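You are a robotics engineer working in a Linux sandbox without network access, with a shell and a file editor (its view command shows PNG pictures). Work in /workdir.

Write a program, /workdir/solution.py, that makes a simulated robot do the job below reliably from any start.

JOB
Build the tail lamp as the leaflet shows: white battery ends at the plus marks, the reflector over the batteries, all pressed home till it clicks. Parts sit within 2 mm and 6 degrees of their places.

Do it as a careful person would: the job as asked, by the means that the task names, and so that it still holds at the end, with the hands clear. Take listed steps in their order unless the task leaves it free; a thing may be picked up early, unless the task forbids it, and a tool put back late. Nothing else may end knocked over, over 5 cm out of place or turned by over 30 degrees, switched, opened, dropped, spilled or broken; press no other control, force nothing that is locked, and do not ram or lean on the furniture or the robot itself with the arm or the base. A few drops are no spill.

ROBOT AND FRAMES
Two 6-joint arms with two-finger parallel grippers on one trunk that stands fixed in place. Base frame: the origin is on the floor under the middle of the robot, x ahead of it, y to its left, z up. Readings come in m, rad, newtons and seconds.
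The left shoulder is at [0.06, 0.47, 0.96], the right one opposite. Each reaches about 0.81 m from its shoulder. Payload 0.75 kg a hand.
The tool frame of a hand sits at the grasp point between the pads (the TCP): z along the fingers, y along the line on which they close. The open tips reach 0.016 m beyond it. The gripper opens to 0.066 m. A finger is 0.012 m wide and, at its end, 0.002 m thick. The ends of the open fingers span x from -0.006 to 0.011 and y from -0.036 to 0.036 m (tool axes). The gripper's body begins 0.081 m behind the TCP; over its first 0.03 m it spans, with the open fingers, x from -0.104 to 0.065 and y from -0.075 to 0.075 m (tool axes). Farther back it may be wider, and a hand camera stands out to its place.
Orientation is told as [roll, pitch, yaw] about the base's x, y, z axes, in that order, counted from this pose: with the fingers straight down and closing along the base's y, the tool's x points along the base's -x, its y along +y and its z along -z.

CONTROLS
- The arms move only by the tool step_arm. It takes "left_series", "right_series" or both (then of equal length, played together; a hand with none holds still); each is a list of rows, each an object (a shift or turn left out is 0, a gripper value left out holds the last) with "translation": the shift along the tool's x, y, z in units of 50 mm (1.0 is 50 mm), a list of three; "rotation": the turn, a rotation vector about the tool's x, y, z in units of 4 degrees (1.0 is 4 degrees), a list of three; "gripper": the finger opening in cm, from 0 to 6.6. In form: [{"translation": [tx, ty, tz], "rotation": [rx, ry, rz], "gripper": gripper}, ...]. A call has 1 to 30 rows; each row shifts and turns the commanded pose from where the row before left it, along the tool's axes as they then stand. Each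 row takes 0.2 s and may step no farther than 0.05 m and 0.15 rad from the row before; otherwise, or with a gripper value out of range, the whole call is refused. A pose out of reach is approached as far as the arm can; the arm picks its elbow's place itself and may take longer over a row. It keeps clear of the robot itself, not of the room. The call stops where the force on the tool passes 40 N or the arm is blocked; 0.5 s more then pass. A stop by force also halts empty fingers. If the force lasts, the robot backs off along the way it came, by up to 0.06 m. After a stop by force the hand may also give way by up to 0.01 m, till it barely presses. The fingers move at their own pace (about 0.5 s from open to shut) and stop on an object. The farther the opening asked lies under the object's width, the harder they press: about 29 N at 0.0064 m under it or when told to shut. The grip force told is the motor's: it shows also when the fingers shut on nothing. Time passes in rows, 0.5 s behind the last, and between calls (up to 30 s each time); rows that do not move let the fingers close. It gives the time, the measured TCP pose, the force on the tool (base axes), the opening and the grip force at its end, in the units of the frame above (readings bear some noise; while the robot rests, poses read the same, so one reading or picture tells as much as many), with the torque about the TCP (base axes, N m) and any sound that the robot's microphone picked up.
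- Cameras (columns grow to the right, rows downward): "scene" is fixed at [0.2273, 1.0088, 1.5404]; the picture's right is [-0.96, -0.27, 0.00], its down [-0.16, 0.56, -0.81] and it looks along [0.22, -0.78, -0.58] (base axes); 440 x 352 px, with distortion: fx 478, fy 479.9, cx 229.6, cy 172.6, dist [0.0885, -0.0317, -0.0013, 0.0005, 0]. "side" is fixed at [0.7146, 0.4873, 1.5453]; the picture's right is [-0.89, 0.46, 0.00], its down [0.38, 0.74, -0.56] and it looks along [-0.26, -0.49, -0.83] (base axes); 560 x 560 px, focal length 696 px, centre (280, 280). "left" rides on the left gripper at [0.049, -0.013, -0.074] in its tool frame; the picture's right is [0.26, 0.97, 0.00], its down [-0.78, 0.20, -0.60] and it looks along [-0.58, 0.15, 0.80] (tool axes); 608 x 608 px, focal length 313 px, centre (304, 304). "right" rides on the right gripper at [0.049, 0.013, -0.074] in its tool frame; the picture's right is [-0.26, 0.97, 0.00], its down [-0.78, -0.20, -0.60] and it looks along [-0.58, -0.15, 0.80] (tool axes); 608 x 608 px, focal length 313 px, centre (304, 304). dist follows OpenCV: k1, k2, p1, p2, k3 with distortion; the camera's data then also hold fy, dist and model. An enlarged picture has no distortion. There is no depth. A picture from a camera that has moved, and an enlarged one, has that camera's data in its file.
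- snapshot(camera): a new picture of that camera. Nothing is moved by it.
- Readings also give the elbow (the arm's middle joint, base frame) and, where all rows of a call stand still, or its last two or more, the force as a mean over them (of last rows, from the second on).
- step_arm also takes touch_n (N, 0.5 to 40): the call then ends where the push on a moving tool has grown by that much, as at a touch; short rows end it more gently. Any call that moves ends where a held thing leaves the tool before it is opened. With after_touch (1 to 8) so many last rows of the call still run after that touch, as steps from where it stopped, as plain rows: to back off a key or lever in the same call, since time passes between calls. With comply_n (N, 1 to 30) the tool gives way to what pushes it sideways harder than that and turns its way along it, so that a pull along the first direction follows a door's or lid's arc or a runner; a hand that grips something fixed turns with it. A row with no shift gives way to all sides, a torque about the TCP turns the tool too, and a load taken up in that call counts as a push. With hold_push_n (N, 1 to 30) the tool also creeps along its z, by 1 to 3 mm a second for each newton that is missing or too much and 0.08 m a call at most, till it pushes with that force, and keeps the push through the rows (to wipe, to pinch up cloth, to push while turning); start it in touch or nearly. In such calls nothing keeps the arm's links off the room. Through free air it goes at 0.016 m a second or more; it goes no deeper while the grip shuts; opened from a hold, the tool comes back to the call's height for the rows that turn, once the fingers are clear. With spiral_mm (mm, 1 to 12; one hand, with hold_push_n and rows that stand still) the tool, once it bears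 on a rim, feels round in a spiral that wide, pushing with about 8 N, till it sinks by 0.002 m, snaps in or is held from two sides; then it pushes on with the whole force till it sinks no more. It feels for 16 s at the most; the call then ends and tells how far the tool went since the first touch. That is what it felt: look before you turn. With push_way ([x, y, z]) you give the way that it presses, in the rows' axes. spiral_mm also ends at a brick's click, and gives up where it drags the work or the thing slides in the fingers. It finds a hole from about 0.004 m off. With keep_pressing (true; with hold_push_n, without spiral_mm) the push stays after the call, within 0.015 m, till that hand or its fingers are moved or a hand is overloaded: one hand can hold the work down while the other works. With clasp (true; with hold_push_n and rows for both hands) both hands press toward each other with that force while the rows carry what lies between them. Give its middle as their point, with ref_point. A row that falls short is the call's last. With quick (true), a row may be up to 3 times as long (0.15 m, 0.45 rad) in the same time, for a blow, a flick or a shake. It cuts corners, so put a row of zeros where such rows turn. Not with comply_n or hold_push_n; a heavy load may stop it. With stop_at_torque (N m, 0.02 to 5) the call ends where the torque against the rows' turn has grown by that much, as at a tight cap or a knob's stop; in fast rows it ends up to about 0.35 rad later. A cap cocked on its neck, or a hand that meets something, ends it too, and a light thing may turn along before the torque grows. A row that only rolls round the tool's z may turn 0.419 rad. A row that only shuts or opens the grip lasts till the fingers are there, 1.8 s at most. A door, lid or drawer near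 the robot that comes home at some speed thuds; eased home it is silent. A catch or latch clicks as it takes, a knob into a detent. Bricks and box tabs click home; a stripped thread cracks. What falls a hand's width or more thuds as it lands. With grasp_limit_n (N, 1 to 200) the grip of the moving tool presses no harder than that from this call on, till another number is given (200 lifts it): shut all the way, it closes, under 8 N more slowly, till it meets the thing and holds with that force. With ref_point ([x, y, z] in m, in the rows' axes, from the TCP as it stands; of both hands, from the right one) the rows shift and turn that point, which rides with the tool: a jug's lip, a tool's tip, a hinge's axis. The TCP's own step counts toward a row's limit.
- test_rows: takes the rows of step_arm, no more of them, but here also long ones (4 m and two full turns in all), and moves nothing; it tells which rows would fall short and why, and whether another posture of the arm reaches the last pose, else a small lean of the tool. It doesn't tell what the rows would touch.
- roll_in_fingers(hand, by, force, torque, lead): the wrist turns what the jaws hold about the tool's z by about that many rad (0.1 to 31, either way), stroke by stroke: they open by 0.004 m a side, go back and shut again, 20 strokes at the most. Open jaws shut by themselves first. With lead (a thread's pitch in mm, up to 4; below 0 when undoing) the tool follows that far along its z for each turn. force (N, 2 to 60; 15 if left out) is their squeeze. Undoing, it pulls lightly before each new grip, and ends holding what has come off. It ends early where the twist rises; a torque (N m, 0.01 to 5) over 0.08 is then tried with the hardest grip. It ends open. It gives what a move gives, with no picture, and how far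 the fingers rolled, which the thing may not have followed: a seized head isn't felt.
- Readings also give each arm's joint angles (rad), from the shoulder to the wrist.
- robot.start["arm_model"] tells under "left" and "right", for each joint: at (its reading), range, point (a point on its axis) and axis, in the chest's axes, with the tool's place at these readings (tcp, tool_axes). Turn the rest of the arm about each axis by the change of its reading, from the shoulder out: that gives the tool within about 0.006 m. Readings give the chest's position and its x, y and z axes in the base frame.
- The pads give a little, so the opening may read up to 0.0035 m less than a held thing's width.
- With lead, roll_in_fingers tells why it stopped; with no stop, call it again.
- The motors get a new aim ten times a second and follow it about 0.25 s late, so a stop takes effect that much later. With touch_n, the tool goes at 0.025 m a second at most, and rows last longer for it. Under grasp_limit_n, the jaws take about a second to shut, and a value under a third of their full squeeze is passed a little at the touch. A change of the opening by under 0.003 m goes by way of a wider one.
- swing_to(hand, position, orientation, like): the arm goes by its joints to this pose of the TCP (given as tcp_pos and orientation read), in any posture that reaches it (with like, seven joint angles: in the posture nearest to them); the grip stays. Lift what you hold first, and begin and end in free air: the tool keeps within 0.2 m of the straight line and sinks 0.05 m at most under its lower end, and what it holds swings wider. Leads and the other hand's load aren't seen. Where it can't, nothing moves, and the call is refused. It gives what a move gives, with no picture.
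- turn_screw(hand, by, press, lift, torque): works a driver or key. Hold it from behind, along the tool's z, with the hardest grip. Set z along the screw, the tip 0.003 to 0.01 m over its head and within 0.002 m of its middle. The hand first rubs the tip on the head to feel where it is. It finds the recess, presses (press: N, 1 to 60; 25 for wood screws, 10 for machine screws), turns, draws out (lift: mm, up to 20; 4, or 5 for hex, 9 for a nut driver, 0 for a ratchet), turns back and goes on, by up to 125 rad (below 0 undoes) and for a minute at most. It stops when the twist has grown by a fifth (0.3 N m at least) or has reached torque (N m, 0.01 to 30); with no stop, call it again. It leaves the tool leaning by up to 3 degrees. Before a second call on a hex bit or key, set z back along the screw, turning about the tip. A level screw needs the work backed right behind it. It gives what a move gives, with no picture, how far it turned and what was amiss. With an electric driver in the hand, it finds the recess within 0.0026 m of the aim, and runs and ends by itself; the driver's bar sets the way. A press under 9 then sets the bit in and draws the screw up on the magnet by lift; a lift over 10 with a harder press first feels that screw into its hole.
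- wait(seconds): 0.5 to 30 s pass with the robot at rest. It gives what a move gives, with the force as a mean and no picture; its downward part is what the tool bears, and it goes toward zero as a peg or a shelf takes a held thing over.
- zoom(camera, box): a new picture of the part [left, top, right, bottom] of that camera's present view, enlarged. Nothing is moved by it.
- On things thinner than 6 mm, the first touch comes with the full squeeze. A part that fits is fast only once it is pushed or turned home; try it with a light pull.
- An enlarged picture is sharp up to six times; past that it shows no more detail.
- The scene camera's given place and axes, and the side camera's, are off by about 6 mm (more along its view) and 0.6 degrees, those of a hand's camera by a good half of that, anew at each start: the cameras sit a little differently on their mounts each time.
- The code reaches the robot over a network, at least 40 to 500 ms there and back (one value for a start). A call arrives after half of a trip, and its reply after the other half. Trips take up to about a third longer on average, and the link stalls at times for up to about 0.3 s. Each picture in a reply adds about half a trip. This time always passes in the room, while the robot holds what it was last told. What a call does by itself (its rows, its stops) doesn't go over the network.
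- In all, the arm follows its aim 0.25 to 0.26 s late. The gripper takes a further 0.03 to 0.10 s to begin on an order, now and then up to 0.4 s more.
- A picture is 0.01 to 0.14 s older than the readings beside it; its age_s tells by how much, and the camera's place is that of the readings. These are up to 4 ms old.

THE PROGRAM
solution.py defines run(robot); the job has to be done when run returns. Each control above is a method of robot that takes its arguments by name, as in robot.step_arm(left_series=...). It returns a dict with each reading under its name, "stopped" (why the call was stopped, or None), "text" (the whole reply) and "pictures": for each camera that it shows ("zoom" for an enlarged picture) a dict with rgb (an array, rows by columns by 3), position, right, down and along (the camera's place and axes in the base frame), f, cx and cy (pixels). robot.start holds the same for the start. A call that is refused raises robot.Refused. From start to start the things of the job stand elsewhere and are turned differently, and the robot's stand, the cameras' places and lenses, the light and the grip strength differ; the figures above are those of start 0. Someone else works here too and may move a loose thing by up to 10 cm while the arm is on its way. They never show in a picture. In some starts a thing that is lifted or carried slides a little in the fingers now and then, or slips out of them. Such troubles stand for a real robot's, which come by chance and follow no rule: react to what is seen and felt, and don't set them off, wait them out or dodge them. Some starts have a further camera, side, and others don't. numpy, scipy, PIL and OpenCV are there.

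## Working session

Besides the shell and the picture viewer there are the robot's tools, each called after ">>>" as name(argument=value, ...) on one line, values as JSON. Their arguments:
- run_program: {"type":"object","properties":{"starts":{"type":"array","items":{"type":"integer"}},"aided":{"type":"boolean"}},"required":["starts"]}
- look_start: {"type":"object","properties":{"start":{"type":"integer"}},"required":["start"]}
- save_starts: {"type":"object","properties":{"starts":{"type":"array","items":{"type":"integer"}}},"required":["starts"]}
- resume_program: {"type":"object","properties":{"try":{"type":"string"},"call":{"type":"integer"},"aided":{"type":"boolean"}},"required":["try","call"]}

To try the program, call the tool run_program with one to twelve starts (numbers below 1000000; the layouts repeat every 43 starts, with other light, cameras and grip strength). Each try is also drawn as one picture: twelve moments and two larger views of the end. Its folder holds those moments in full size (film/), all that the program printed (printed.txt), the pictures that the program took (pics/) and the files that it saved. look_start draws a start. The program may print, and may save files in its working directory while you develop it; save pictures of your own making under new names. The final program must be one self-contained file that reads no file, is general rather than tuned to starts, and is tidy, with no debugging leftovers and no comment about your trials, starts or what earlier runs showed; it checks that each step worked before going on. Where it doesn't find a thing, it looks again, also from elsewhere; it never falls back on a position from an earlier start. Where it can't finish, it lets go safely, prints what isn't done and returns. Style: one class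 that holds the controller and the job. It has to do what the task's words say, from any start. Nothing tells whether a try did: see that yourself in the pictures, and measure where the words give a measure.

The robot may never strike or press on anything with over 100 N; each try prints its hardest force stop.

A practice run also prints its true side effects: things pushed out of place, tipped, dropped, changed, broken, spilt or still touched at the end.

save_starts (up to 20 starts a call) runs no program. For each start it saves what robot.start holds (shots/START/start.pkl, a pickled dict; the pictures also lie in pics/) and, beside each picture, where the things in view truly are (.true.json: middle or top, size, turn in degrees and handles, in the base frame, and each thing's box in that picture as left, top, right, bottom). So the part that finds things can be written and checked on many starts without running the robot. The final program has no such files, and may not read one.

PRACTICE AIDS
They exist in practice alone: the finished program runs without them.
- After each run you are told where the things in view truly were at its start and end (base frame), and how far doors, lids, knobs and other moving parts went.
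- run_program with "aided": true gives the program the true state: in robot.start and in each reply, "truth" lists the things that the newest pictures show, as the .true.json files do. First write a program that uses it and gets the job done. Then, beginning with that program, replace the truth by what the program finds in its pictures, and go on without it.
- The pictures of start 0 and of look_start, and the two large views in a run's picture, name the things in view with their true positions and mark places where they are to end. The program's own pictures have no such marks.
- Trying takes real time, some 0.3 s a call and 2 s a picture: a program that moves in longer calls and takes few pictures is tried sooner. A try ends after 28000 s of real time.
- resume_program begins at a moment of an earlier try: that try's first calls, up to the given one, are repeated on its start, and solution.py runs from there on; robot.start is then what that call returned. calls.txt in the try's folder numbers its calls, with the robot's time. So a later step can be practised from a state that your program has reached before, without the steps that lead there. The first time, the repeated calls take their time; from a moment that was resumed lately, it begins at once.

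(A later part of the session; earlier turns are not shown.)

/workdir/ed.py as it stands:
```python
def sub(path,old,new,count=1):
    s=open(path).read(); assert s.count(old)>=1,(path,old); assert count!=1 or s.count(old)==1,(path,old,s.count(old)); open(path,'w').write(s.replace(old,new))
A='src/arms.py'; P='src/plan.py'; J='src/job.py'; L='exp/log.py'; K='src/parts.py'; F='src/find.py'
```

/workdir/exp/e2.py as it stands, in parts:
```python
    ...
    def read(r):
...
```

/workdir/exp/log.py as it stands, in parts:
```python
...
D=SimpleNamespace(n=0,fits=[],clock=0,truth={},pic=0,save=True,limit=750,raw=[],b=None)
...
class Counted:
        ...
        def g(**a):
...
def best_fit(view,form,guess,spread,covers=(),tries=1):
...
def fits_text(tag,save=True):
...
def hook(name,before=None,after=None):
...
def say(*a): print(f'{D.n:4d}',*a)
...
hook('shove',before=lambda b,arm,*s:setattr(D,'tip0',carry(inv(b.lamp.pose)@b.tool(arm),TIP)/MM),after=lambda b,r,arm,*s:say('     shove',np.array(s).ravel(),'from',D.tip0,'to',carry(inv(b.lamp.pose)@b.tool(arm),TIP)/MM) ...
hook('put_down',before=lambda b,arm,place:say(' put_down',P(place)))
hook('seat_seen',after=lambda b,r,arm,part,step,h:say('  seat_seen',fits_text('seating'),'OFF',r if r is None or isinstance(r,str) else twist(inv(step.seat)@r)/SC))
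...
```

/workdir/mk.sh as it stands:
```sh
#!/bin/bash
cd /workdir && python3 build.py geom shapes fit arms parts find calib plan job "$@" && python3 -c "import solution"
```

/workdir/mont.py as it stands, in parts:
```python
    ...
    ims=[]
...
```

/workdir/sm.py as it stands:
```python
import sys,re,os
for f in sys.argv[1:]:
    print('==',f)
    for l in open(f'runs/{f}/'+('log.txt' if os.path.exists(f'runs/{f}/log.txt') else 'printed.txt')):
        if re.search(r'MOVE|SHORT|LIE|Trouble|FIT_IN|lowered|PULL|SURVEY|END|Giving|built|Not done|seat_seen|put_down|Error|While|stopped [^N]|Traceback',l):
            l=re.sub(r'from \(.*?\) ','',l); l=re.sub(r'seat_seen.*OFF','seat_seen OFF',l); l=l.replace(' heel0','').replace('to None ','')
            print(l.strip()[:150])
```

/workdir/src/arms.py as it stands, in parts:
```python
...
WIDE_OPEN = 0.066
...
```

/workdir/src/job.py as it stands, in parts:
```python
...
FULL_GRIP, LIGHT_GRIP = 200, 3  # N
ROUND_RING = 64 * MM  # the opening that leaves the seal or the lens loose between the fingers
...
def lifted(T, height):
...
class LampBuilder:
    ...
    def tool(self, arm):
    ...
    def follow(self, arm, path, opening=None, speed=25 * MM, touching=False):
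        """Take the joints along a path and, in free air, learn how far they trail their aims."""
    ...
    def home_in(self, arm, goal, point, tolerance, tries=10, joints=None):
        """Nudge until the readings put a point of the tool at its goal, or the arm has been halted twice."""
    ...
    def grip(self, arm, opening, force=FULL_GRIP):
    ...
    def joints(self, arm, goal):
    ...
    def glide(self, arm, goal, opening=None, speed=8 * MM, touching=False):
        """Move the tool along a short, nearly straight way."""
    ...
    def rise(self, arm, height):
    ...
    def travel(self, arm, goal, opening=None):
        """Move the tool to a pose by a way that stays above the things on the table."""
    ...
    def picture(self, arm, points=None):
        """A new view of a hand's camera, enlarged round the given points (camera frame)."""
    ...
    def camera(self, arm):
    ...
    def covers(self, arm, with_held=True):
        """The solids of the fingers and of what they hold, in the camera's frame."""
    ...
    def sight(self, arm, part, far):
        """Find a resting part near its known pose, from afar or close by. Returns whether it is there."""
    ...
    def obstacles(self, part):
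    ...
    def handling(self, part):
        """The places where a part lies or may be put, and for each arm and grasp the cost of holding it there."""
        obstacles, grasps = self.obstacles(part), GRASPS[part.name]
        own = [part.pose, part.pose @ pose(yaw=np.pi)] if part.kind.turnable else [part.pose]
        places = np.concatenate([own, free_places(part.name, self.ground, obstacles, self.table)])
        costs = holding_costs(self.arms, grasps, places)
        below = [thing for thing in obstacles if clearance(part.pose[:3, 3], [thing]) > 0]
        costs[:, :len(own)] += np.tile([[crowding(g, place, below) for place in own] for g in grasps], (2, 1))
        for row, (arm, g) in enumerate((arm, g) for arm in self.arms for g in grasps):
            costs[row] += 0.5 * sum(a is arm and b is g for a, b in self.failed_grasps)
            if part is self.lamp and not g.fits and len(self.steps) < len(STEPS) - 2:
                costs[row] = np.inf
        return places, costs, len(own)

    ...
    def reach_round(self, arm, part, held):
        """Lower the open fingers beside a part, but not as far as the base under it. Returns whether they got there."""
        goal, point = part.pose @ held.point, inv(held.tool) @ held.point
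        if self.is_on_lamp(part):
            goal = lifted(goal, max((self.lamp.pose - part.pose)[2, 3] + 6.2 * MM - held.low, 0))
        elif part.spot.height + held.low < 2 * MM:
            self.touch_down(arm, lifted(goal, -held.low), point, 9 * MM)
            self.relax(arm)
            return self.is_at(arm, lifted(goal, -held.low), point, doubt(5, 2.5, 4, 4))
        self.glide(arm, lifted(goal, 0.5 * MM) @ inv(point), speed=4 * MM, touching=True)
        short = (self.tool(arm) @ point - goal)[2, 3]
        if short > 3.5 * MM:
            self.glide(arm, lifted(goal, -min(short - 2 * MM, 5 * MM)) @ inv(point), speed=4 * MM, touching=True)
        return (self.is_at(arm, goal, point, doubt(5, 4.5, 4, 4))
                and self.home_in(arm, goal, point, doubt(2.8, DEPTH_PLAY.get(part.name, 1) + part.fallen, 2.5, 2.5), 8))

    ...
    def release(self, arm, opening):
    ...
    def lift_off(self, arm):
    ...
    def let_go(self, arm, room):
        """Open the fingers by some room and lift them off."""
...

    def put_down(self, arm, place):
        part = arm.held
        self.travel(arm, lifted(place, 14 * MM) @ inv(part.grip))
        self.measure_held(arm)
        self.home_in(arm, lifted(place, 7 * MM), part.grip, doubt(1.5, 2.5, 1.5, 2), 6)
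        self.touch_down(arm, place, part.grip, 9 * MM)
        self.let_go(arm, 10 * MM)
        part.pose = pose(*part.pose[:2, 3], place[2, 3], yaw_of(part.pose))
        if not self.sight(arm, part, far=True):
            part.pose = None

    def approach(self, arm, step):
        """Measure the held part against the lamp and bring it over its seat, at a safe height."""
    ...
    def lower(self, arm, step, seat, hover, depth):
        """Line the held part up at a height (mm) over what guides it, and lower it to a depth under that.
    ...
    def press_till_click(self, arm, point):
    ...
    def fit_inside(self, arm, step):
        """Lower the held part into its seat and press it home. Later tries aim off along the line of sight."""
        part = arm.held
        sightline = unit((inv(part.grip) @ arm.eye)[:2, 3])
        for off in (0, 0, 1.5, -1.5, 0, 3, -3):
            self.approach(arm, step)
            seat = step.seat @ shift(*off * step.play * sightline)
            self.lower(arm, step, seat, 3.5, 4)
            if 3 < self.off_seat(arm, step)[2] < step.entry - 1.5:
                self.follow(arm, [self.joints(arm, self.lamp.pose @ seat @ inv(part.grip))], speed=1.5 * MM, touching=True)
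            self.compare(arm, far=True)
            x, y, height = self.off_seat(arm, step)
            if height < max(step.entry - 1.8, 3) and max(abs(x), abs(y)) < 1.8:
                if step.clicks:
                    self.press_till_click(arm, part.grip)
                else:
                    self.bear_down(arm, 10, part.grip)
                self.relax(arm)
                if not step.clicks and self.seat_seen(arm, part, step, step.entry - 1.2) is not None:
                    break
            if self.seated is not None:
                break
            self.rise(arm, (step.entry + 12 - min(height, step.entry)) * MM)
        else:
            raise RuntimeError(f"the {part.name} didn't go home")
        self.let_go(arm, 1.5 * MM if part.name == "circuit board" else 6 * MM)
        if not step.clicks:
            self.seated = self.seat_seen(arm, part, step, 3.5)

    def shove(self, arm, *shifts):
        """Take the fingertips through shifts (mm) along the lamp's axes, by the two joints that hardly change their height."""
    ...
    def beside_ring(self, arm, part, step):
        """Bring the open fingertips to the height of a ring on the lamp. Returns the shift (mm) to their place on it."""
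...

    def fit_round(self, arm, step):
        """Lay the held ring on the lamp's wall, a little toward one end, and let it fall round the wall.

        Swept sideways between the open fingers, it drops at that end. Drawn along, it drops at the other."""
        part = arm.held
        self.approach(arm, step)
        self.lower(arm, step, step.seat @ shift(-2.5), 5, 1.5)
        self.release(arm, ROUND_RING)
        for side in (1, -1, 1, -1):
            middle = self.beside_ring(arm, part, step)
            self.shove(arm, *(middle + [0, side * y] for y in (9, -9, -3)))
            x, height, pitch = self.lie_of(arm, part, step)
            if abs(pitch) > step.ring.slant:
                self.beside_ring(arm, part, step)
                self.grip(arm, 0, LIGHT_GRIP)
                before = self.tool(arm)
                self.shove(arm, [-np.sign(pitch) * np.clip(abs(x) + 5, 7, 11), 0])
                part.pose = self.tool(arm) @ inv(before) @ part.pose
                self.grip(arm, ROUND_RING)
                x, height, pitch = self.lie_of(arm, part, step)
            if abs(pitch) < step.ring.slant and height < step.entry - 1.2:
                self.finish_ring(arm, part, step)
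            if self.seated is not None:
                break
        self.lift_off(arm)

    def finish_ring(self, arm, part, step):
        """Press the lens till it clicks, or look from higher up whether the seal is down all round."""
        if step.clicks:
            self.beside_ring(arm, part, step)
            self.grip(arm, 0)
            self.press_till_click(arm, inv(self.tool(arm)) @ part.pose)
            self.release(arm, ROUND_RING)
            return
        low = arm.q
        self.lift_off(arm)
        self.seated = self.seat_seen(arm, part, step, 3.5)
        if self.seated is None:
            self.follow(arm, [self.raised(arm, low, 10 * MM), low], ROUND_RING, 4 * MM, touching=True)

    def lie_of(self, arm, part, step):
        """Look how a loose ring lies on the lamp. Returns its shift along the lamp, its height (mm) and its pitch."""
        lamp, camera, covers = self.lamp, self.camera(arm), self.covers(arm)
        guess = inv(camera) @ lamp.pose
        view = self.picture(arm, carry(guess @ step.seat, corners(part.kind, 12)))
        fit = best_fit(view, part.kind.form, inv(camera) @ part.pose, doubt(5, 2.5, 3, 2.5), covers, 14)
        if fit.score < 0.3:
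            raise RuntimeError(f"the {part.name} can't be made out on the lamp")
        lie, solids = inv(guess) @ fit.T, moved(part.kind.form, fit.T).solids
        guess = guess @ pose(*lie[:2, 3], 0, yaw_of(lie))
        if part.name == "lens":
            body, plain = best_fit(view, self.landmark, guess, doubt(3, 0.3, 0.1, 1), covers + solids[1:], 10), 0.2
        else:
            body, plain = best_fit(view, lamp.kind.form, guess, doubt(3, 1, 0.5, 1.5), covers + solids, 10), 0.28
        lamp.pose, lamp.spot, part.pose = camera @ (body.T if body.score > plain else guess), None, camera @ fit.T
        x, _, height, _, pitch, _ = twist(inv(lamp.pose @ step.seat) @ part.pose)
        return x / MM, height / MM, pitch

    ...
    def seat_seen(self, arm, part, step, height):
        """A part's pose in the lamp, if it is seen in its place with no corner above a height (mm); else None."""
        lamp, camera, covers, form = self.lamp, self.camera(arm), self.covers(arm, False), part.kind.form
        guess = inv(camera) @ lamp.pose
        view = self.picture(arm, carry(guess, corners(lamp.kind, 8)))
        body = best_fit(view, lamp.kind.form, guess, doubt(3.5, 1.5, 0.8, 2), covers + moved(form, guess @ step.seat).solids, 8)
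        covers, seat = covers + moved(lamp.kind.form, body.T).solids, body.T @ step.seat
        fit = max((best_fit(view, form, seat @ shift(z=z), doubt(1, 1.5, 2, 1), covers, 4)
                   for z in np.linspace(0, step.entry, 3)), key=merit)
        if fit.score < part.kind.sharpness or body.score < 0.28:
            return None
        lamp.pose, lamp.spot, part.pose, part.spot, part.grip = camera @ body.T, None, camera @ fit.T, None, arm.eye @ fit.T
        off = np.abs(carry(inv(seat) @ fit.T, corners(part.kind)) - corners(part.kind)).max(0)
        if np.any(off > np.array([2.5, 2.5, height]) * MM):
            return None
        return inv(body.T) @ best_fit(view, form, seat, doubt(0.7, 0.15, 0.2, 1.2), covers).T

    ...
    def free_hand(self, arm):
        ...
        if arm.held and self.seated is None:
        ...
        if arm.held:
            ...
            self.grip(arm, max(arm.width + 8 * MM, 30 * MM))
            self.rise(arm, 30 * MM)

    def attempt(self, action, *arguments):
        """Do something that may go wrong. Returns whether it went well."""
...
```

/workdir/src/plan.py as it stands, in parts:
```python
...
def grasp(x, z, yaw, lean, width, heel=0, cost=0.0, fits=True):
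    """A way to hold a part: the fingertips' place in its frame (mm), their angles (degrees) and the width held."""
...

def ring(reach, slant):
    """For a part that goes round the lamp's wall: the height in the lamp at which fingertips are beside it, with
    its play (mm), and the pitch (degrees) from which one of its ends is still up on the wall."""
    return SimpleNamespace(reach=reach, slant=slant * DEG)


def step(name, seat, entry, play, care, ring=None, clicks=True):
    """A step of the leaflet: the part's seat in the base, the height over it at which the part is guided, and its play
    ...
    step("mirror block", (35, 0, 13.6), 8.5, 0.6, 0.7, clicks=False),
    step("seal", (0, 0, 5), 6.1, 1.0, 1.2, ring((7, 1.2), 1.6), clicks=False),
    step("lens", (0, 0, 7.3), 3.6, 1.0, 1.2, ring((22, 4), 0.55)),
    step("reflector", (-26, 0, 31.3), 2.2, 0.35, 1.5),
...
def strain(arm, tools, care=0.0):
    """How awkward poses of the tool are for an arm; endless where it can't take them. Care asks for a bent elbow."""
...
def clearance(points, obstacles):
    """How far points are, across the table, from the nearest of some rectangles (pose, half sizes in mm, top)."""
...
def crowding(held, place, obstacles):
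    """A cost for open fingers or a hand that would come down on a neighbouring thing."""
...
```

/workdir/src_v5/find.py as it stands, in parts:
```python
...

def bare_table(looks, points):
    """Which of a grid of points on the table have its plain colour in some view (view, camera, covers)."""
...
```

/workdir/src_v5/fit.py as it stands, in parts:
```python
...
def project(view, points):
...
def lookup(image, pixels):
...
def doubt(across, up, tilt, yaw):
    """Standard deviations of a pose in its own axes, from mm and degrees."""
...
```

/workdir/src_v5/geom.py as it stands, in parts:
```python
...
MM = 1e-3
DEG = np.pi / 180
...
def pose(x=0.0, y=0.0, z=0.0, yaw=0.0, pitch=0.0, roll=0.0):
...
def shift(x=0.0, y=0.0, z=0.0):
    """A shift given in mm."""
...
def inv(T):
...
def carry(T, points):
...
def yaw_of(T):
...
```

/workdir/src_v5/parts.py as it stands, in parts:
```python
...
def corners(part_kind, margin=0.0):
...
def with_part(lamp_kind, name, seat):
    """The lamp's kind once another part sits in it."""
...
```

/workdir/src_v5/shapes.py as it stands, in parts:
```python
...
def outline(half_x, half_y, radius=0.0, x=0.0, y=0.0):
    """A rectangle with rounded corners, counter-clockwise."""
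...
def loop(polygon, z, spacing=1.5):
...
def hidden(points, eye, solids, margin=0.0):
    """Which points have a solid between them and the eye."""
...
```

View /workdir/v/a.png

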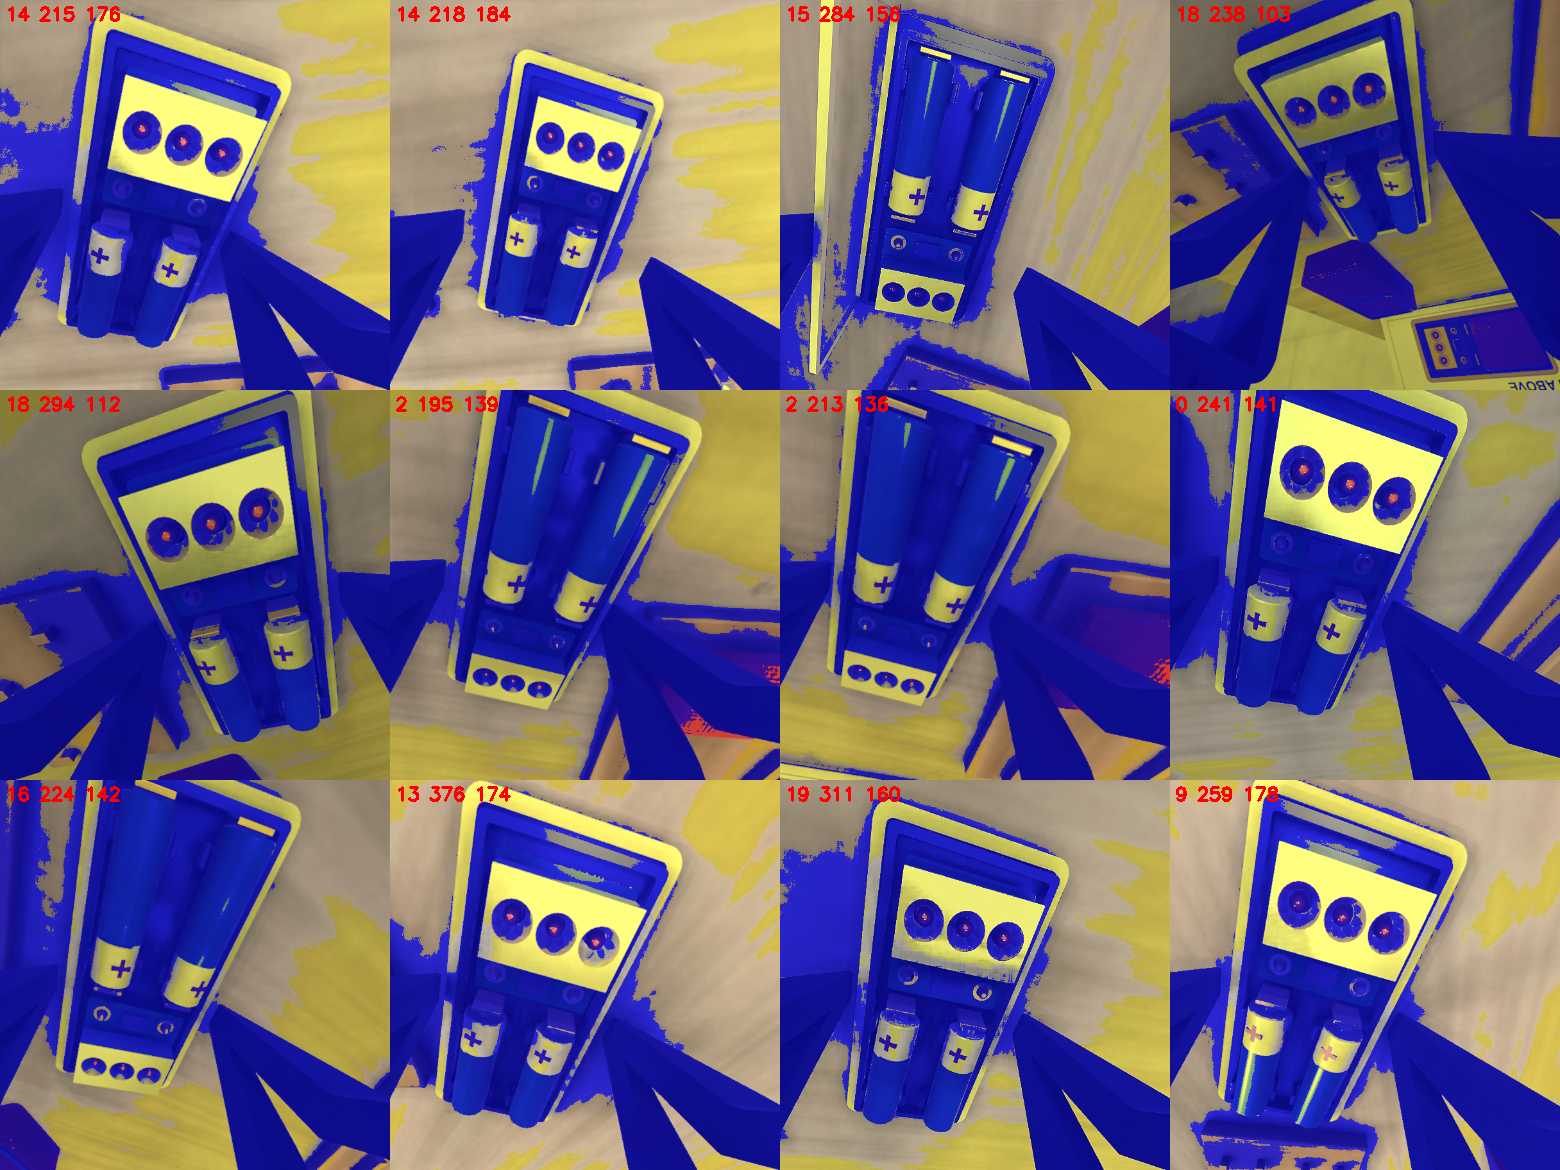

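```bash
cd /workdir && cp -r src src_v6 && cat > e1.py <<'E'
from ed import *
# --- seal contrast
sub(F,'''def bare_table(looks, points):''','''def shows_seal(view, T, covers):
    """Whether the rim of the base at T (camera frame) is white beside the black top of its wall."""
    rim = loop(outline(56.2, 27.2, 3.4), 7)[:, :3]
    wall = np.c_[np.clip(rim[:, :2], *np.outer([-1, 1], [52.7, 23.7]) * MM), np.full(len(rim), 10.9 * MM)]
    points = carry(T, np.array([rim, wall]))
    pixels = project(view, points)
    shown = ((pixels >= 0) & (pixels < view.size)).all((0, 2))
    shown &= ~hidden(points.reshape(-1, 3), np.zeros(3), covers, 0.3 * MM).reshape(2, -1).any(0)
    white, black = lookup(view.rgb.mean(2), pixels)[:, shown]
    return shown.sum() > 20 and np.mean(white > 1.25 * black) > 0.8


def bare_table(looks, points):''')
sub(J,'''        if np.any(off > np.array([2.5, 2.5, height]) * MM):
            return None
''','''        if np.any(off > np.array([2.5, 2.5, height]) * MM) or (part.name == "seal" and not shows_seal(view, body.T, covers)):
            return None
''')
# --- tilted parts
sub(J,"elif part.spot.height + held.low < 2 * MM:","elif part.spot.height + held.low < 2 * MM and part.pose[2, 2] > np.cos(4.5 * DEG):")
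sub(J,'''        below = [thing for thing in obstacles if clearance(part.pose[:3, 3], [thing]) > 0]
''','''        below = [thing for thing in obstacles if clearance(part.pose[:3, 3], [thing]) > 0]
        below += [(np.eye(4), np.full(2, np.inf), self.table - 4 * MM)] * part.fallen
''')
# --- wedge
sub(J,'''    def put_down(self, arm, place):''','''    def leave_well(self, arm):
        """Draw the fingers out of the narrow gaps round the circuit board. If the lamp comes along, set it down again."""
        width = arm.held.grasp.width
        for room in (0.9, 0.3, 1.6, 0.6, 0):
            self.release(arm, width + room * MM)
            low = arm.q
            self.rise(arm, 18 * MM)
            if self.sight(arm, self.lamp, far=False):
                break
            self.follow(arm, [low], speed=3 * MM, touching=True)
        self.lift_off(arm)

    def put_down(self, arm, place):''')
sub(J,'''        self.let_go(arm, 1.5 * MM if part.name == "circuit board" else 6 * MM)
''','''        if part.name == "circuit board":
            self.leave_well(arm)
        else:
            self.let_go(arm, 6 * MM)
''')
# --- rings
s=open(J).read()
a=s.index('    def fit_round(self'); b=s.index('    def lie_of(self')
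s=s[:a]+'''    def fit_round(self, arm, step):
        """Lay the held ring on the lamp's wall, a little toward one end, and let it fall round the wall.

        Swept sideways between the open fingers, it drops at that end. Moved along, it drops at the other."""
        part = arm.held
        self.approach(arm, step)
        self.lower(arm, step, step.seat @ shift(-2.5), 5, 1.5)
        self.release(arm, ROUND_RING)
        for side in (1, -1, 1, -1):
            middle = self.beside_ring(arm, part, step)
            self.shove(arm, *(middle + [0, side * y] for y in (9, -9, -3)))
            x, _, pitch = self.lie_of(arm, part, step)
            if abs(pitch) > step.ring.slant and not self.push_ring(arm, part, step, np.sign(pitch)):
                self.draw_ring(arm, part, step, -np.sign(pitch) * np.clip(abs(x) + 5, 7, 11))
            self.finish_ring(arm, part, step)
            if self.seated is not None:
                break
        if not step.clicks:
            part.pose, part.fallen = None, True
        self.lift_off(arm)

    def push_ring(self, arm, part, step, end):
        """Push the ring's low end home with the fingers' edges. Returns False if they can't come down there."""
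        lamp, yaw = self.lamp, yaw_of(part.grasp.tool) / DEG
        pushes = [grasp(end * 76, step.ring.push, yaw, lean, 16) for lean in (-4, 4, 11, 18)]
        costs = [strain(arm, lamp.pose[None] @ g.tool)[0] + crowding(g, lamp.pose, self.obstacles(part)) + g.cost for g in pushes]
        if min(costs) > 6:
            return False
        push = pushes[np.argmin(costs)]
        start, point = lamp.pose @ push.point, inv(push.tool) @ push.point
        self.travel(arm, lifted(start, 12 * MM) @ inv(point), 30 * MM)
        self.glide(arm, start @ inv(point), speed=4 * MM, touching=True)
        self.home_in(arm, start, point, doubt(4, 1.8, 4, 4), 3)
        path = [self.joints(arm, start @ shift(-end * x, 0, z) @ inv(point)) for x, z in ((17, 1.5), (8, 3))]
        self.follow(arm, path, speed=2.5 * MM, touching=True)
        lamp.pose, lamp.spot = lamp.pose @ shift(-end * 4), None
        part.pose = lamp.pose @ step.seat
        return True

    def draw_ring(self, arm, part, step, way):
        """Pinch the ring lightly and draw it some way (mm) along the lamp."""
        self.beside_ring(arm, part, step)
        self.grip(arm, 0, LIGHT_GRIP)
        before = self.tool(arm)
        self.shove(arm, [way, 0])
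        part.pose = self.tool(arm) @ inv(before) @ part.pose
        self.grip(arm, ROUND_RING)
        self.lie_of(arm, part, step)

    def finish_ring(self, arm, part, step):
        """Look from above whether the seal is down all round. Else come down beside the ring, and press a level lens home."""
        def beside(more):
            return self.lamp.pose @ shift(z=step.ring.reach[0] + more - part.grasp.point[2, 3] / MM) @ part.grasp.tool

        self.rise(arm, 22 * MM)
        self.travel(arm, beside(45 - 15 * step.clicks), WIDE_OPEN)
        if not step.clicks:
            self.seated = self.seat_seen(arm, part, step, 3.5)
            if self.seated is not None:
                return
        self.lie_of(arm, part, step)
        self.glide(arm, beside(16))
        self.home_in(arm, beside(16), np.eye(4), doubt(2, 3, 2, 2), 3)
        self.glide(arm, beside(0), speed=4 * MM, touching=True)
        if step.clicks:
            _, height, pitch = self.lie_of(arm, part, step)
            if abs(pitch) < step.ring.slant and height < step.entry - 1.2:
                self.beside_ring(arm, part, step)
                self.grip(arm, 0)
                self.press_till_click(arm, inv(self.tool(arm)) @ part.pose)
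                self.release(arm, ROUND_RING)

'''+s[b:]
open(J,'w').write(s)
sub(P,'''def ring(reach, slant):
    """For a part that goes round the lamp's wall: the height in the lamp at which fingertips are beside it, with
    its play (mm), and the pitch (degrees) from which one of its ends is still up on the wall."""
    return SimpleNamespace(reach=reach, slant=slant * DEG)''','''def ring(reach, push, slant):
    """For a part that goes round the lamp's wall: the height in the lamp at which fingertips are beside it, with its
    play, and that at which they push its end (mm); the pitch (degrees) from which one end is still up on the wall."""
    return SimpleNamespace(reach=reach, push=push, slant=slant * DEG)''')
sub(P,"ring((7, 1.2), 1.6)","ring((7, 1.2), 1.8, 1.6)")
sub(P,"ring((22, 4), 0.55)","ring((22, 4), 23, 0.55)")
sub(L,"hook('put_down',","""hook('push_ring',after=lambda b,r,arm,part,step,end:say('  PUSH',r,end))
_shows=shows_seal
def shows_seal(view,T,covers):
    r=_shows(view,T,covers); say('  shows_seal',r); return r
hook('put_down',""")
E
python3 e1.py && ./mk.sh exp/log.py && cat src/geom.py
```

```text
from types import SimpleNamespace

import cv2
import numpy as np
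from scipy import fft
from scipy.spatial import ConvexHull
from scipy.spatial.transform import Rotation

MM = 1e-3
DEG = np.pi / 180
UP = np.array([0.0, 0.0, 1.0])


# ---------------------------------------------------------------- poses

def pose(x=0.0, y=0.0, z=0.0, yaw=0.0, pitch=0.0, roll=0.0):
    T = np.eye(4)
    T[:3, :3] = Rotation.from_euler("xyz", [roll, pitch, yaw]).as_matrix()
    T[:3, 3] = x, y, z
    return T


def shift(x=0.0, y=0.0, z=0.0):
    """A shift given in mm."""
    return pose(x * MM, y * MM, z * MM)


def frame(axes, origin):
    T = np.eye(4)
    T[:3, :3] = Rotation.from_matrix(axes).as_matrix()
    T[:3, 3] = origin
    return T


def inv(T):
    S = np.eye(4)
    S[:3, :3] = T[:3, :3].T
    S[:3, 3] = -T[:3, :3].T @ T[:3, 3]
    return S


def carry(T, points):
    return np.asarray(points) @ T[:3, :3].T + T[:3, 3]


def twist(T):
    """The shift and the rotation vector of a pose."""
    return np.r_[T[:3, 3], Rotation.from_matrix(T[:3, :3]).as_rotvec()]


def untwist(v):
    T = np.eye(4)
    T[:3, :3] = Rotation.from_rotvec(v[3:]).as_matrix()
    T[:3, 3] = v[:3]
    return T


def yaw_of(T):
    return np.arctan2(T[1, 0], T[0, 0])


def wrap(angle):
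    return (angle + np.pi) % (2 * np.pi) - np.pi


def unit(v):
    return v / np.maximum(np.linalg.norm(v, axis=-1, keepdims=True), 1e-12)
```

```bash
cd /workdir && cat > e2.py <<'E'
from ed import *
sub(J,'''        self.travel(arm, lifted(start, 12 * MM) @ inv(point), 30 * MM)
''','''        self.rise(arm, 30 * MM)
        self.travel(arm, lifted(start, 12 * MM) @ inv(point), 30 * MM)
''')
sub(J,'''        width = arm.held.grasp.width
        for room in (0.9, 0.3, 1.6, 0.6, 0):
            self.release(arm, width + room * MM)
            low = arm.q
            self.rise(arm, 18 * MM)
            if self.sight(arm, self.lamp, far=False):
                break
''','''        part, lamp_kind = arm.held, with_part(self.lamp.kind, arm.held.name, self.seated)
        for room in (0.9, 0.3, 1.6, 0.6, 0):
            self.release(arm, part.grasp.width + room * MM)
            low = arm.q
            self.rise(arm, 18 * MM)
            guess = inv(self.camera(arm)) @ self.lamp.pose
            view = self.picture(arm, carry(guess, corners(lamp_kind, 8)))
            if best_fit(view, lamp_kind.form, guess, doubt(3, 1.5, 0.8, 2), self.covers(arm), 8).score > lamp_kind.sharpness:
                break
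''')
sub(J,'''            if self.seated is not None:
                break
        if not step.clicks:
            part.pose, part.fallen = None, True
        self.lift_off(arm)
''','''            if self.seated is not None:
                break
        self.lift_off(arm)
        if self.seated is None and not step.clicks:
            part.pose, part.fallen = None, True
''')
sub(J,'''        if fit.score < 0.3:
            raise RuntimeError(f"the {part.name} can't be made out on the lamp")''','''        if fit.score < 0.3:
            part.pose, part.fallen = None, True
            raise RuntimeError(f"the {part.name} can't be made out on the lamp")''')
sub(L,"hook('put_down',","""hook('leave_well',before=lambda b,arm:D.fits.clear(),after=lambda b,r,arm:say('  left well',fits_text('well')))
hook('put_down',""")
E
python3 e2.py && ./mk.sh exp/log.py && sed -i 's/MOVE|SHORT|LIE/MOVE|PUSH|shows_seal|left well|SHORT|LIE/' sm.py
```

```text
(no output)
```

>>> run_program(starts=[20,21,22,23])

```text
start 20: the program ran to its end; ended at 1106 s after 460 calls; force stops 0; side effects: none; picture: runs/027_start20/film.png
truly, at the start (base frame, m): lamp base middle [0.42, 0.132, 0.749], turned -5.0 degrees; mirror block middle [0.289, 0.116, 0.745], turned -152.0 degrees; white seal middle [0.395, 0.304, 0.759], turned -67.0 degrees; green battery middle [0.386, -0.047, 0.757], turned -93.0 degrees; green battery middle [0.431, -0.05, 0.757], turned 87.0 degrees; circuit board middle [0.304, 0.302, 0.763], turned -67.0 degrees; red lens middle [0.515, -0.002, 0.753], turned -100.0 degrees; red reflector middle [0.329, 0.243, 0.761], turned -67.0 degrees; ribbed board middle [0.362, 0.29, 0.749], turned -67.0 degrees; ribbed board middle [0.409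, -0.048, 0.748], turned -93.0 degrees; dome nut middle [0.526, 0.483, 0.756], turned -90.0 degrees; leaflet middle [0.713, 0.15, 0.873], turned -100.0 degrees; amber reflector middle [0.63, 0.483, 0.78], turned 0.0 degrees; pedal end plate middle [0.576, 0.515, 0.759], turned -90.0 degrees; dome nut middle [0.526, 0.547, 0.756], turned -90.0 degrees; peg board middle [0.608, 0.515, 0.752], turned -90.0 degrees
truly, at the end (base frame, m): lamp base middle [0.302, -0.003, 0.749], turned -123.0 degrees; mirror block middle [0.283, -0.032, 0.759], turned -123.0 degrees; white seal middle [0.302, -0.003, 0.746], turned 57.0 degrees; green battery middle [0.303, 0.023, 0.755], turned -123.0 degrees; green battery middle [0.325, 0.009, 0.755], turned -123.0 degrees; circuit board middle [0.286, -0.027, 0.757], turned -123.0 degrees; red lens middle [0.302, -0.003, 0.761], turned -123.0 degrees; red reflector middle [0.316, 0.019, 0.775], turned -123.0 degrees; ribbed board middle [0.361, 0.29, 0.749], turned -67.0 degrees; dome nut middle [0.526, 0.483, 0.756], turned -90.0 degrees; dome nut middle [0.526, 0.547, 0.756], turned -90.0 degrees; pedal end plate middle [0.576, 0.515, 0.759], turned -90.0 degrees; dust cap middle [0.498, 0.67, 0.75], turned -90.0 degrees; amber reflector middle [0.63, 0.483, 0.78], turned 0.0 degrees; ribbed board middle [0.408, -0.049, 0.748], turned -94.0 degrees; peg board middle [0.608, 0.515, 0.752], turned -90.0 degrees
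The lamp is built.
 troubles 3

start 21: the program ran to its end; ended at 1253 s after 488 calls; force stops 0; side effects: none; picture: runs/027_start21/film.png
truly, at the start (base frame, m): lamp base middle [0.533, -0.105, 0.749], turned -176.0 degrees; mirror block middle [0.419, -0.01, 0.745], turned -94.0 degrees; white seal middle [0.528, 0.125, 0.759], turned -115.0 degrees; green battery middle [0.428, -0.222, 0.757], turned -71.0 degrees; green battery middle [0.471, -0.207, 0.757], turned 109.0 degrees; circuit board middle [0.465, 0.191, 0.763], turned -115.0 degrees; red lens middle [0.608, -0.227, 0.753], turned -72.0 degrees; red reflector middle [0.439, 0.133, 0.761], turned -115.0 degrees; ribbed board middle [0.45, -0.215, 0.748], turned -71.0 degrees; ribbed board middle [0.495, 0.14, 0.749], turned -115.0 degrees; dome nut middle [0.576, 0.283, 0.756], turned -90.0 degrees; dome nut middle [0.576, 0.347, 0.756], turned -90.0 degrees; pedal end plate middle [0.626, 0.315, 0.759], turned -90.0 degrees
truly, at the end (base frame, m): lamp base middle [0.445, 0.03, 0.749], turned 143.0 degrees; mirror block middle [0.418, 0.051, 0.759], turned -38.0 degrees; white seal middle [0.447, 0.029, 0.749], turned -38.0 degrees; green battery middle [0.456, 0.006, 0.755], turned 144.0 degrees; green battery middle [0.472, 0.026, 0.754], turned 144.0 degrees; circuit board middle [0.422, 0.048, 0.757], turned 142.0 degrees; red lens middle [0.608, -0.227, 0.753], turned -72.0 degrees; red reflector middle [0.439, 0.133, 0.761], turned -115.0 degrees; ribbed board middle [0.449, -0.215, 0.748], turned -71.0 degrees; dust cap middle [0.548, 0.47, 0.75], turned -90.0 degrees; dome nut middle [0.576, 0.347, 0.756], turned -90.0 degrees; dome nut middle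 [0.576, 0.283, 0.756], turned -90.0 degrees; ribbed board middle [0.495, 0.14, 0.749], turned -115.0 degrees; pedal end plate middle [0.626, 0.315, 0.759], turned -90.0 degrees
Giving up: not found: seal.
Not done: seal, lens, reflector.
 troubles 2

start 22: the program ran to its end; ended at 859 s after 369 calls; force stops 0; side effects: none; picture: runs/027_start22/film.png
truly, at the start (base frame, m): lamp base middle [0.61, -0.211, 0.749], turned -88.0 degrees; mirror block middle [0.522, -0.099, 0.745], turned -29.0 degrees; white seal middle [0.491, 0.035, 0.759], turned -79.0 degrees; green battery middle [0.321, -0.188, 0.757], turned -109.0 degrees; green battery middle [0.363, -0.203, 0.757], turned 71.0 degrees; circuit board middle [0.402, 0.052, 0.763], turned -79.0 degrees; red lens middle [0.528, -0.21, 0.753], turned -90.0 degrees; red reflector middle [0.414, -0.01, 0.761], turned -79.0 degrees; ribbed board middle [0.455, 0.028, 0.749], turned -79.0 degrees; ribbed board middle [0.342, -0.196, 0.748], turned -109.0 degrees
truly, at the end (base frame, m): lamp base middle [0.309, -0.03, 0.749], turned -81.0 degrees; mirror block middle [0.315, -0.064, 0.759], turned 99.0 degrees; white seal middle [0.309, -0.03, 0.746], turned -81.0 degrees; green battery middle [0.293, -0.009, 0.755], turned -80.0 degrees; green battery middle [0.318, -0.005, 0.755], turned -80.0 degrees; circuit board middle [0.314, -0.058, 0.757], turned -81.0 degrees; red lens middle [0.309, -0.03, 0.761], turned -81.0 degrees; red reflector middle [0.305, -0.004, 0.775], turned -81.0 degrees; ribbed board middle [0.34, -0.195, 0.748], turned -109.0 degrees; dust cap middle [0.548, 0.47, 0.75], turned -90.0 degrees; dome nut middle [0.576, 0.347, 0.756], turned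 -90.0 degrees; dome nut middle [0.576, 0.283, 0.756], turned -90.0 degrees; pedal end plate middle [0.626, 0.315, 0.759], turned -90.0 degrees
The lamp is built.
 troubles 2

start 23: the program ran to its end; ended at 802 s after 347 calls; force stops 0; side effects: none; picture: runs/027_start23/film.png
truly, at the start (base frame, m): lamp base middle [0.547, -0.031, 0.749], turned 148.0 degrees; mirror block middle [0.527, 0.151, 0.745], turned 159.0 degrees; white seal middle [0.408, 0.02, 0.759], turned -106.0 degrees; green battery middle [0.419, -0.176, 0.757], turned -86.0 degrees; green battery middle [0.464, -0.173, 0.757], turned 94.0 degrees; circuit board middle [0.337, 0.076, 0.763], turned -106.0 degrees; red lens middle [0.609, -0.169, 0.753], turned 88.0 degrees; red reflector middle [0.319, 0.014, 0.761], turned -106.0 degrees; ribbed board middle [0.373, 0.03, 0.749], turned -106.0 degrees; ribbed board middle [0.441, -0.175, 0.748], turned -86.0 degrees; dome nut middle [0.576, 0.333, 0.756], turned -90.0 degrees
truly, at the end (base frame, m): lamp base middle [0.313, -0.104, 0.749], turned 96.0 degrees; mirror block middle [0.309, -0.069, 0.759], turned 97.0 degrees; white seal middle [0.313, -0.103, 0.746], turned -84.0 degrees; green battery middle [0.328, -0.125, 0.754], turned 98.0 degrees; green battery middle [0.303, -0.128, 0.755], turned 97.0 degrees; circuit board middle [0.31, -0.075, 0.757], turned 96.0 degrees; red lens middle [0.313, -0.104, 0.761], turned 96.0 degrees; red reflector middle [0.316, -0.129, 0.775], turned -84.0 degrees; ribbed board middle [0.441, -0.175, 0.748], turned -86.0 degrees; dust cap middle [0.548, 0.52, 0.75], turned -90.0 degrees; dome nut middle [0.576, 0.397, 0.756], turned -90.0 degrees; dome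 nut middle [0.576, 0.333, 0.756], turned -90.0 degrees; pedal end plate middle [0.626, 0.365, 0.759], turned -90.0 degrees
The lamp is built.
 troubles 1
```

```bash
cd /workdir && python3 sm.py 027_start20 027_start21 | cut -c1-140
```

```text
== 027_start20
44 SURVEY base(429 124 738.5 -6°) battery(438 -57 756.3 86°) battery(393 -54 756.6 -94°) circuit board(314 296 756.2 -67°) mirror block(298 
44 MOVE base left x0 yaw180 lean-0 w58 to (320 -5 738.6 -120°) clock 85.9
55  put_down (320 -5 738.6 -120°)
66 MOVE battery right x0 yaw0 lean-0 w14 clock 151.8
96   lowered [-0.5  0.2  9.3]
104  FIT_IN None seated True clock 244.1
104 MOVE battery right x0 yaw0 lean-0 w14 clock 244.1
Trouble: the battery is not in the fingers.
[call 120 heard None stopped stopped in row 3 (right hand): the held thing left the tool; the commanded pose is now the measured one ]
122 MOVE battery right x0 yaw0 lean8 w14 clock 285.1
[call 140 heard None stopped stopped in row 9 (right hand): the held thing left the tool; the commanded pose is now the measured one ]
140  FIT_IN raised seated False clock 329.4
Trouble: the battery is not in the fingers.
173 SURVEY battery(395 -45 753.9 -95°) table 736.5 clock 390.0
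173 MOVE battery right x0 yaw0 lean16 w14 clock 390.0
204   lowered [ 2.  -1.2  8. ]
212  FIT_IN None seated True clock 475.8
212 MOVE circuit board left x0 yaw180 lean8 w38 clock 475.8
242   lowered [-0.   0.9  3.5]
257   lowered [-0.  -1.2  1.6]
266   left well 0.41/899[-0.7  0.6 -0.2 -0.2 -0.  -0.1]
266  FIT_IN None seated True clock 596.4
266 MOVE mirror block left x0 yaw-90 lean8 w22 clock 596.4
289   lowered [-0.8 -0.2  6.5]
294   seat_seen OFF [0.3 0.5 0.1 0.  0.  0.2]
299   seat_seen OFF [0.3 0.6 0.2 0.  0.  0.1]
299  FIT_IN None seated True clock 668.0
299 MOVE seal left x0 yaw180 lean-0 w58 clock 668.0
[call 311 heard None stopped stopped in row 14 (left hand): the held thing left the tool; the commanded pose is now the measured one ]
311  FIT_IN raised seated False clock 706.6
Trouble: the seal is not in the fingers.
334 SURVEY seal(378 109 739.4 78°) table 737.5 clock 772.1
334 MOVE seal left x0 yaw0 lean-0 w58 clock 772.1
356   lowered [-2.3 -0.3  6.9]
361   LIE seal [-1.5  3.2  8.3 -0.3 -3.8 -0.4] tip [0.9 2.2 4.3] 0.39 0.32 (314 -4 737.7 -122°)
366   PUSH True -1.0
369   seat_seen OFF None
370   LIE seal [-1.1  0.6  4.1 -0.2 -2.8 -0.1] tip [ 0.5 -3.2 50.9] 0.57 0.40 (313 -6 737.4 -122°)
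374   LIE seal [-1.1  0.4  4.6  1.8 -2.7 -0.1] tip [1.3 3.7 6.2] 0.50 0.35 (313 -5 737.4 -122°)
378   PUSH True -1.0
381   shows_seal True
381   seat_seen OFF [ 0.4  0.5  0.4 -0.1 -0.   0. ]
383  FIT_IN None seated True clock 918.4
383 MOVE lens right x18 yaw0 lean32 w58 clock 918.4
407   lowered [-2.7 -1.6  3.9]
411   LIE lens [-2.4 -0.7  2.5 -0.2 -1.2  0.3] tip [19.5  1.1 23. ] 0.61 0.38 (308 -3 737.3 -123°)
415   PUSH True -1.0
418   LIE lens [ 0.7 -0.2  1.5 -0.4  0.1  0. ] tip [18.8 -0.8 56.3] 0.63 0.47 (308 -3 737.5 -123°)
421   LIE lens [ 0.6 -0.2  1.5 -0.2  0.1  0.1] tip [17.   0.5 22.1] 0.60 0.40 (308 -3 737.5 -123°)
427  FIT_IN None seated True clock 1030.9
427 MOVE reflector left x0 yaw-90 lean-0 w52 clock 1030.9
453   lowered [-0.1  0.5  0.4]
459  FIT_IN None seated True clock 1099.9
The lamp is built.
460 END clock 1105.5
== 027_start21
59 SURVEY base(529 -99 737.6 -176°) battery(423 -217 755.9 -70°) battery(466 -203 754.8 110°) circuit board(459 196 754.9 -114°) mirror bloc
59 MOVE base right x0 yaw0 lean16 w58 to (421 -92 737.7 100°) clock 118.6
70  put_down (421 -92 737.7 100°)
83 MOVE battery right x0 yaw180 lean-0 w14 clock 188.3
105   lowered [-1.4  0.7  8.5]
113  FIT_IN None seated True clock 266.6
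113 MOVE battery right x0 yaw180 lean-0 w14 clock 266.6
132   lowered [-1.8  0.8  6.8]
140  FIT_IN None seated True clock 319.8
140 MOVE base right x-30 yaw180 lean24 w58 to (481 -17 742.8 100°) clock 319.8
152  put_down (481 -17 742.8 100°)
163 MOVE circuit board left x0 yaw0 lean24 w38 clock 371.2
196   lowered [0.4 1.5 1. ]
205   left well 0.49/1269[ 0.6 -1.2  0.1 -0.  -0.  -0. ]
205  FIT_IN None seated True clock 486.6
205 MOVE mirror block right x0 yaw0 lean-8 w37 to (406 -32 741.5 135°) clock 486.6
217  put_down (406 -32 741.5 135°)
226 MOVE base left x15 yaw0 lean24 w58 to (466 13 741.8 140°) clock 536.8
238  put_down (466 13 741.8 140°)
250 MOVE mirror block left x0 yaw0 lean16 w37 clock 600.5
269   lowered [-0.5 -0.1  6.3]
274   seat_seen OFF [-0.4 -0.2  0.2 -0.1  0.2 -0.5]
279   seat_seen OFF [-0.2 -0.3  0.2 -0.   0.1 -0.4]
279  FIT_IN None seated True clock 661.7
279 MOVE seal left x0 yaw0 lean16 w58 clock 661.7
298   lowered [-3.3 -0.2  6.7]
303   LIE seal [-4.5 -0.3  3.9  0.2 -3.  -0.1] tip [-0.8 -0.3  7.4] 0.51 0.43 (468 14 740.9 140°)
303   PUSH False -1.0
307   LIE seal [-1.8  0.1  3.6  0.1 -3.   0.4] tip [0.5 1.  8.3] 0.46 0.47 (464 17 740.9 139°)
310   seat_seen OFF None
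311   LIE seal [-1.8  0.1  4.2  0.5 -2.6  0.4] tip [ 0.9 -0.3 48.8] 0.52 0.47 (464 17 740.7 139°)
317   LIE seal [-3.6 -3.   0.1  0.4 -0.1  0. ] tip [-1.2  2.9  8.7] 0.32 0.46 (462 15 741.1 140°)
320   seat_seen OFF None
321   LIE seal [ 0.7  2.9  5.1  0.4 -0.7  0.1] tip [ 1.   1.1 49.4] 0.36 0.42 (462 14 740.8 140°)
329  FIT_IN raised seated False clock 812.8
Trouble: matmul: Input operand 1 does not have enough dimensions (has 0, gufunc core with signature (n?,k),(k,m?)->(n?,m?) requires 1).
346 SURVEY seal(431 38 754.1 144°) table 741.0 clock 860.2
346 MOVE seal left x0 yaw0 lean24 w58 clock 860.2
366   lowered [-1.4 -0.2  5.7]
371   LIE seal [-1.1  0.7  4.   0.2 -2.8  0. ] tip [-2.1  3.5  7.8] 0.46 0.39 (462 18 740.9 141°)
371   PUSH False -1.0
375   LIE seal [-0.9  0.6  3.9  0.1 -2.8  0.1] tip [-1.3  3.5  7.3] 0.44 0.43 (457 21 741.0 141°)
378   seat_seen OFF None
379   LIE seal [-1.   0.4  4.6  0.  -1.9  0.2] tip [ 0.9 -1.5 47.9] 0.46 0.45 (456 22 740.9 141°)
383   LIE seal [ 3.8  0.5  3.9  0.  -3.1  0.1] tip [-0.2  0.1  6.9] 0.37 0.42 (453 19 741.0 143°)
383   PUSH False -1.0
387   LIE seal [ 1.5 -3.  -0.3  0.4 -2.9 -0. ] tip [0.1 0.6 4.8] 0.40 0.37 (449 25 741.6 142°)
390   seat_seen OFF None
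391   LIE seal [-0.7  0.2  3.9 -0.1 -3.1 -0.3] tip [ 2.  -0.9 49.4] 0.50 0.44 (450 24 740.9 142°)
396   LIE seal [-1.   0.7  4.   0.4 -2.8 -0. ] tip [-1.7  3.5  7.5] 0.45 0.42 (453 30 741.1 142°)
396   PUSH False -1.0
400   LIE seal [-0.9  0.5  3.7  0.1 -3.   0.1] tip [-1.2  1.   6.6] 0.42 0.43 (447 31 741.0 142°)
403   seat_seen OFF None
404   LIE seal [-1.1  0.5  4.7  0.2 -1.9  0.2] tip [ 0.3 -0.  50.1] 0.46 0.42 (447 30 740.9 142°)
410   LIE seal [-1.3  0.5  3.7  0.2 -3.   0.1] tip [-1.6 -0.3  9. ] 0.42 0.45 (444 27 741.0 142°)
410   PUSH False -1.0
415   LIE seal [-1.8  0.1  3.7  0.1 -2.9 -0.3] tip [-2.3  1.2  7.1] 0.45 0.48 (440 31 741.3 143°)
418   seat_seen OFF None
419   LIE seal [-3.2 -2.7 -2.   2.3 -3.   0.1] tip [-1.3 -0.1 51.7] 0.53 0.38 (441 30 740.8 142°)
424  FIT_IN raised seated False clock 1074.9
Trouble: the seal is not down in its place.
487 SURVEY sealNone table 741.0 clock 1245.7
Giving up: not found: seal.
Not done: seal, lens, reflector.
488 END clock 1252.4
```

```bash
cd /workdir && R=runs/027_start21; sed -n '/^ 366   lowered/,/^ 391/p' $R/log.txt | cut -c1-170; sed -n '/^ 424/,$p' $R/log.txt | cut -c1-200;  python3 mont.py v/a.png 3 520 $R/d0371_lie.jpg $R/d0375_lie.jpg $R/d0379_lie.jpg $R/d0317_lie.jpg $R/d0321_lie.jpg $R/d0419_lie.jpg
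```

```text
 366   lowered [-1.4 -0.2  5.7]
 368    grip 64.0 -> 63.8
 369       tip [460.   14.8 748.2] F [-2.7  2.5  3.3]
 369    home True 1 [ -0.7   0.2   0.  176.1   1.  -34.5] q3 1.21
 370       tip [461.1  13.9 748.7] F [-2.9  2.6  1.7]
 370      shove [-0.7  9.2 -0.7 -8.8 -0.7 -2.8] from [ 0.7 -0.2  7. ] to [-0.7 -0.2  7.5]
 371   LIE seal [-1.1  0.7  4.   0.2 -2.8  0. ] tip [-2.1  3.5  7.8] 0.46 0.39 (462 18 740.9 141°)
 371   PUSH False -1.0
 372    grip 0.0 -> 57.6
 373       tip [457.7  17.3 748.5] F [-1.3  1.8  1.4]
 373      shove [7. 0.] from [-2.1  3.7  8.1] to [2.7 3.1 7.6]
 374    grip 64.0 -> 63.9
 375   LIE seal [-0.9  0.6  3.9  0.1 -2.8  0.1] tip [-1.3  3.5  7.3] 0.44 0.43 (457 21 741.0 141°)
 376       tip [455.4  18.3 766.6] F [ 6.1 -6.7 -5.3]
 378   seat_seen 0.46/1002[ 1.5  0.3  0.2 -0.1  0.1  0.3] 0.57/189[0.5 1.1 0.5 0.4 1.1 0.8] 0.72/279[-0.8  0.5  0.7 -0.  -3.1  0. ] 0.72/279[-0.8  0.5 -2.3  0.  -3.1  0. 
 379   LIE seal [-1.   0.4  4.6  0.  -1.9  0.2] tip [ 0.9 -1.5 47.9] 0.46 0.45 (456 22 740.9 141°)
 381       tip [456.4  20.5 748.5] F [-4.7  5.5  3.9]
 382       tip [453.2  18.8 747.9] F [-1.6  0.   0. ]
 382      shove [  1. -10.   1.   8.   1.   2.] from [-1.   1.   7.6] to [0.5 4.4 7. ]
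 383   LIE seal [ 3.8  0.5  3.9  0.  -3.1  0.1] tip [-0.2  0.1  6.9] 0.37 0.42 (453 19 741.0 143°)
 383   PUSH False -1.0
 384    grip 0.0 -> 57.7
 385       tip [449.1  25.3 746.5] F [ 2.2 -0.2  0.8]
 385      shove [8.8 0. ] from [-0.4 -1.6  7. ] to [ 6.9 -2.7  5.5]
 386    grip 64.0 -> 63.8
 387   LIE seal [ 1.5 -3.  -0.3  0.4 -2.9 -0. ] tip [0.1 0.6 4.8] 0.40 0.37 (449 25 741.6 142°)
 388       tip [447.9  25.1 766.2] F [ 5.7 -7.6 -4.5]
 390   seat_seen 0.41/1037[-1.2  0.3 -0.3 -0.2 -0.1  0.1] 0.69/113[ 0.8  0.9 -1.4  0.  -1.1  0.1] 0.73/278[-0.8  0.1  0.7 -0.2 -3.1 -0.2] 0.73/279[-0.8  0.1 -2.3 -0.1 -3.
 391   LIE seal [-0.7  0.2  3.9 -0.1 -3.1 -0.3] tip [ 2.  -0.9 49.4] 0.50 0.44 (450 24 740.9 142°)
 424  FIT_IN raised seated False clock 1074.9
Trouble: the seal is not down in its place.
 426    grip 71.8 -> 63.8
 427       tip [444.4  30.2 822.3] F [ 1.  -3.3 -4.8]
 487 SURVEY sealNone table 741.0 clock 1245.7
Giving up: not found: seal.
Not done: seal, lens, reflector.
 488 END clock 1252.4
```

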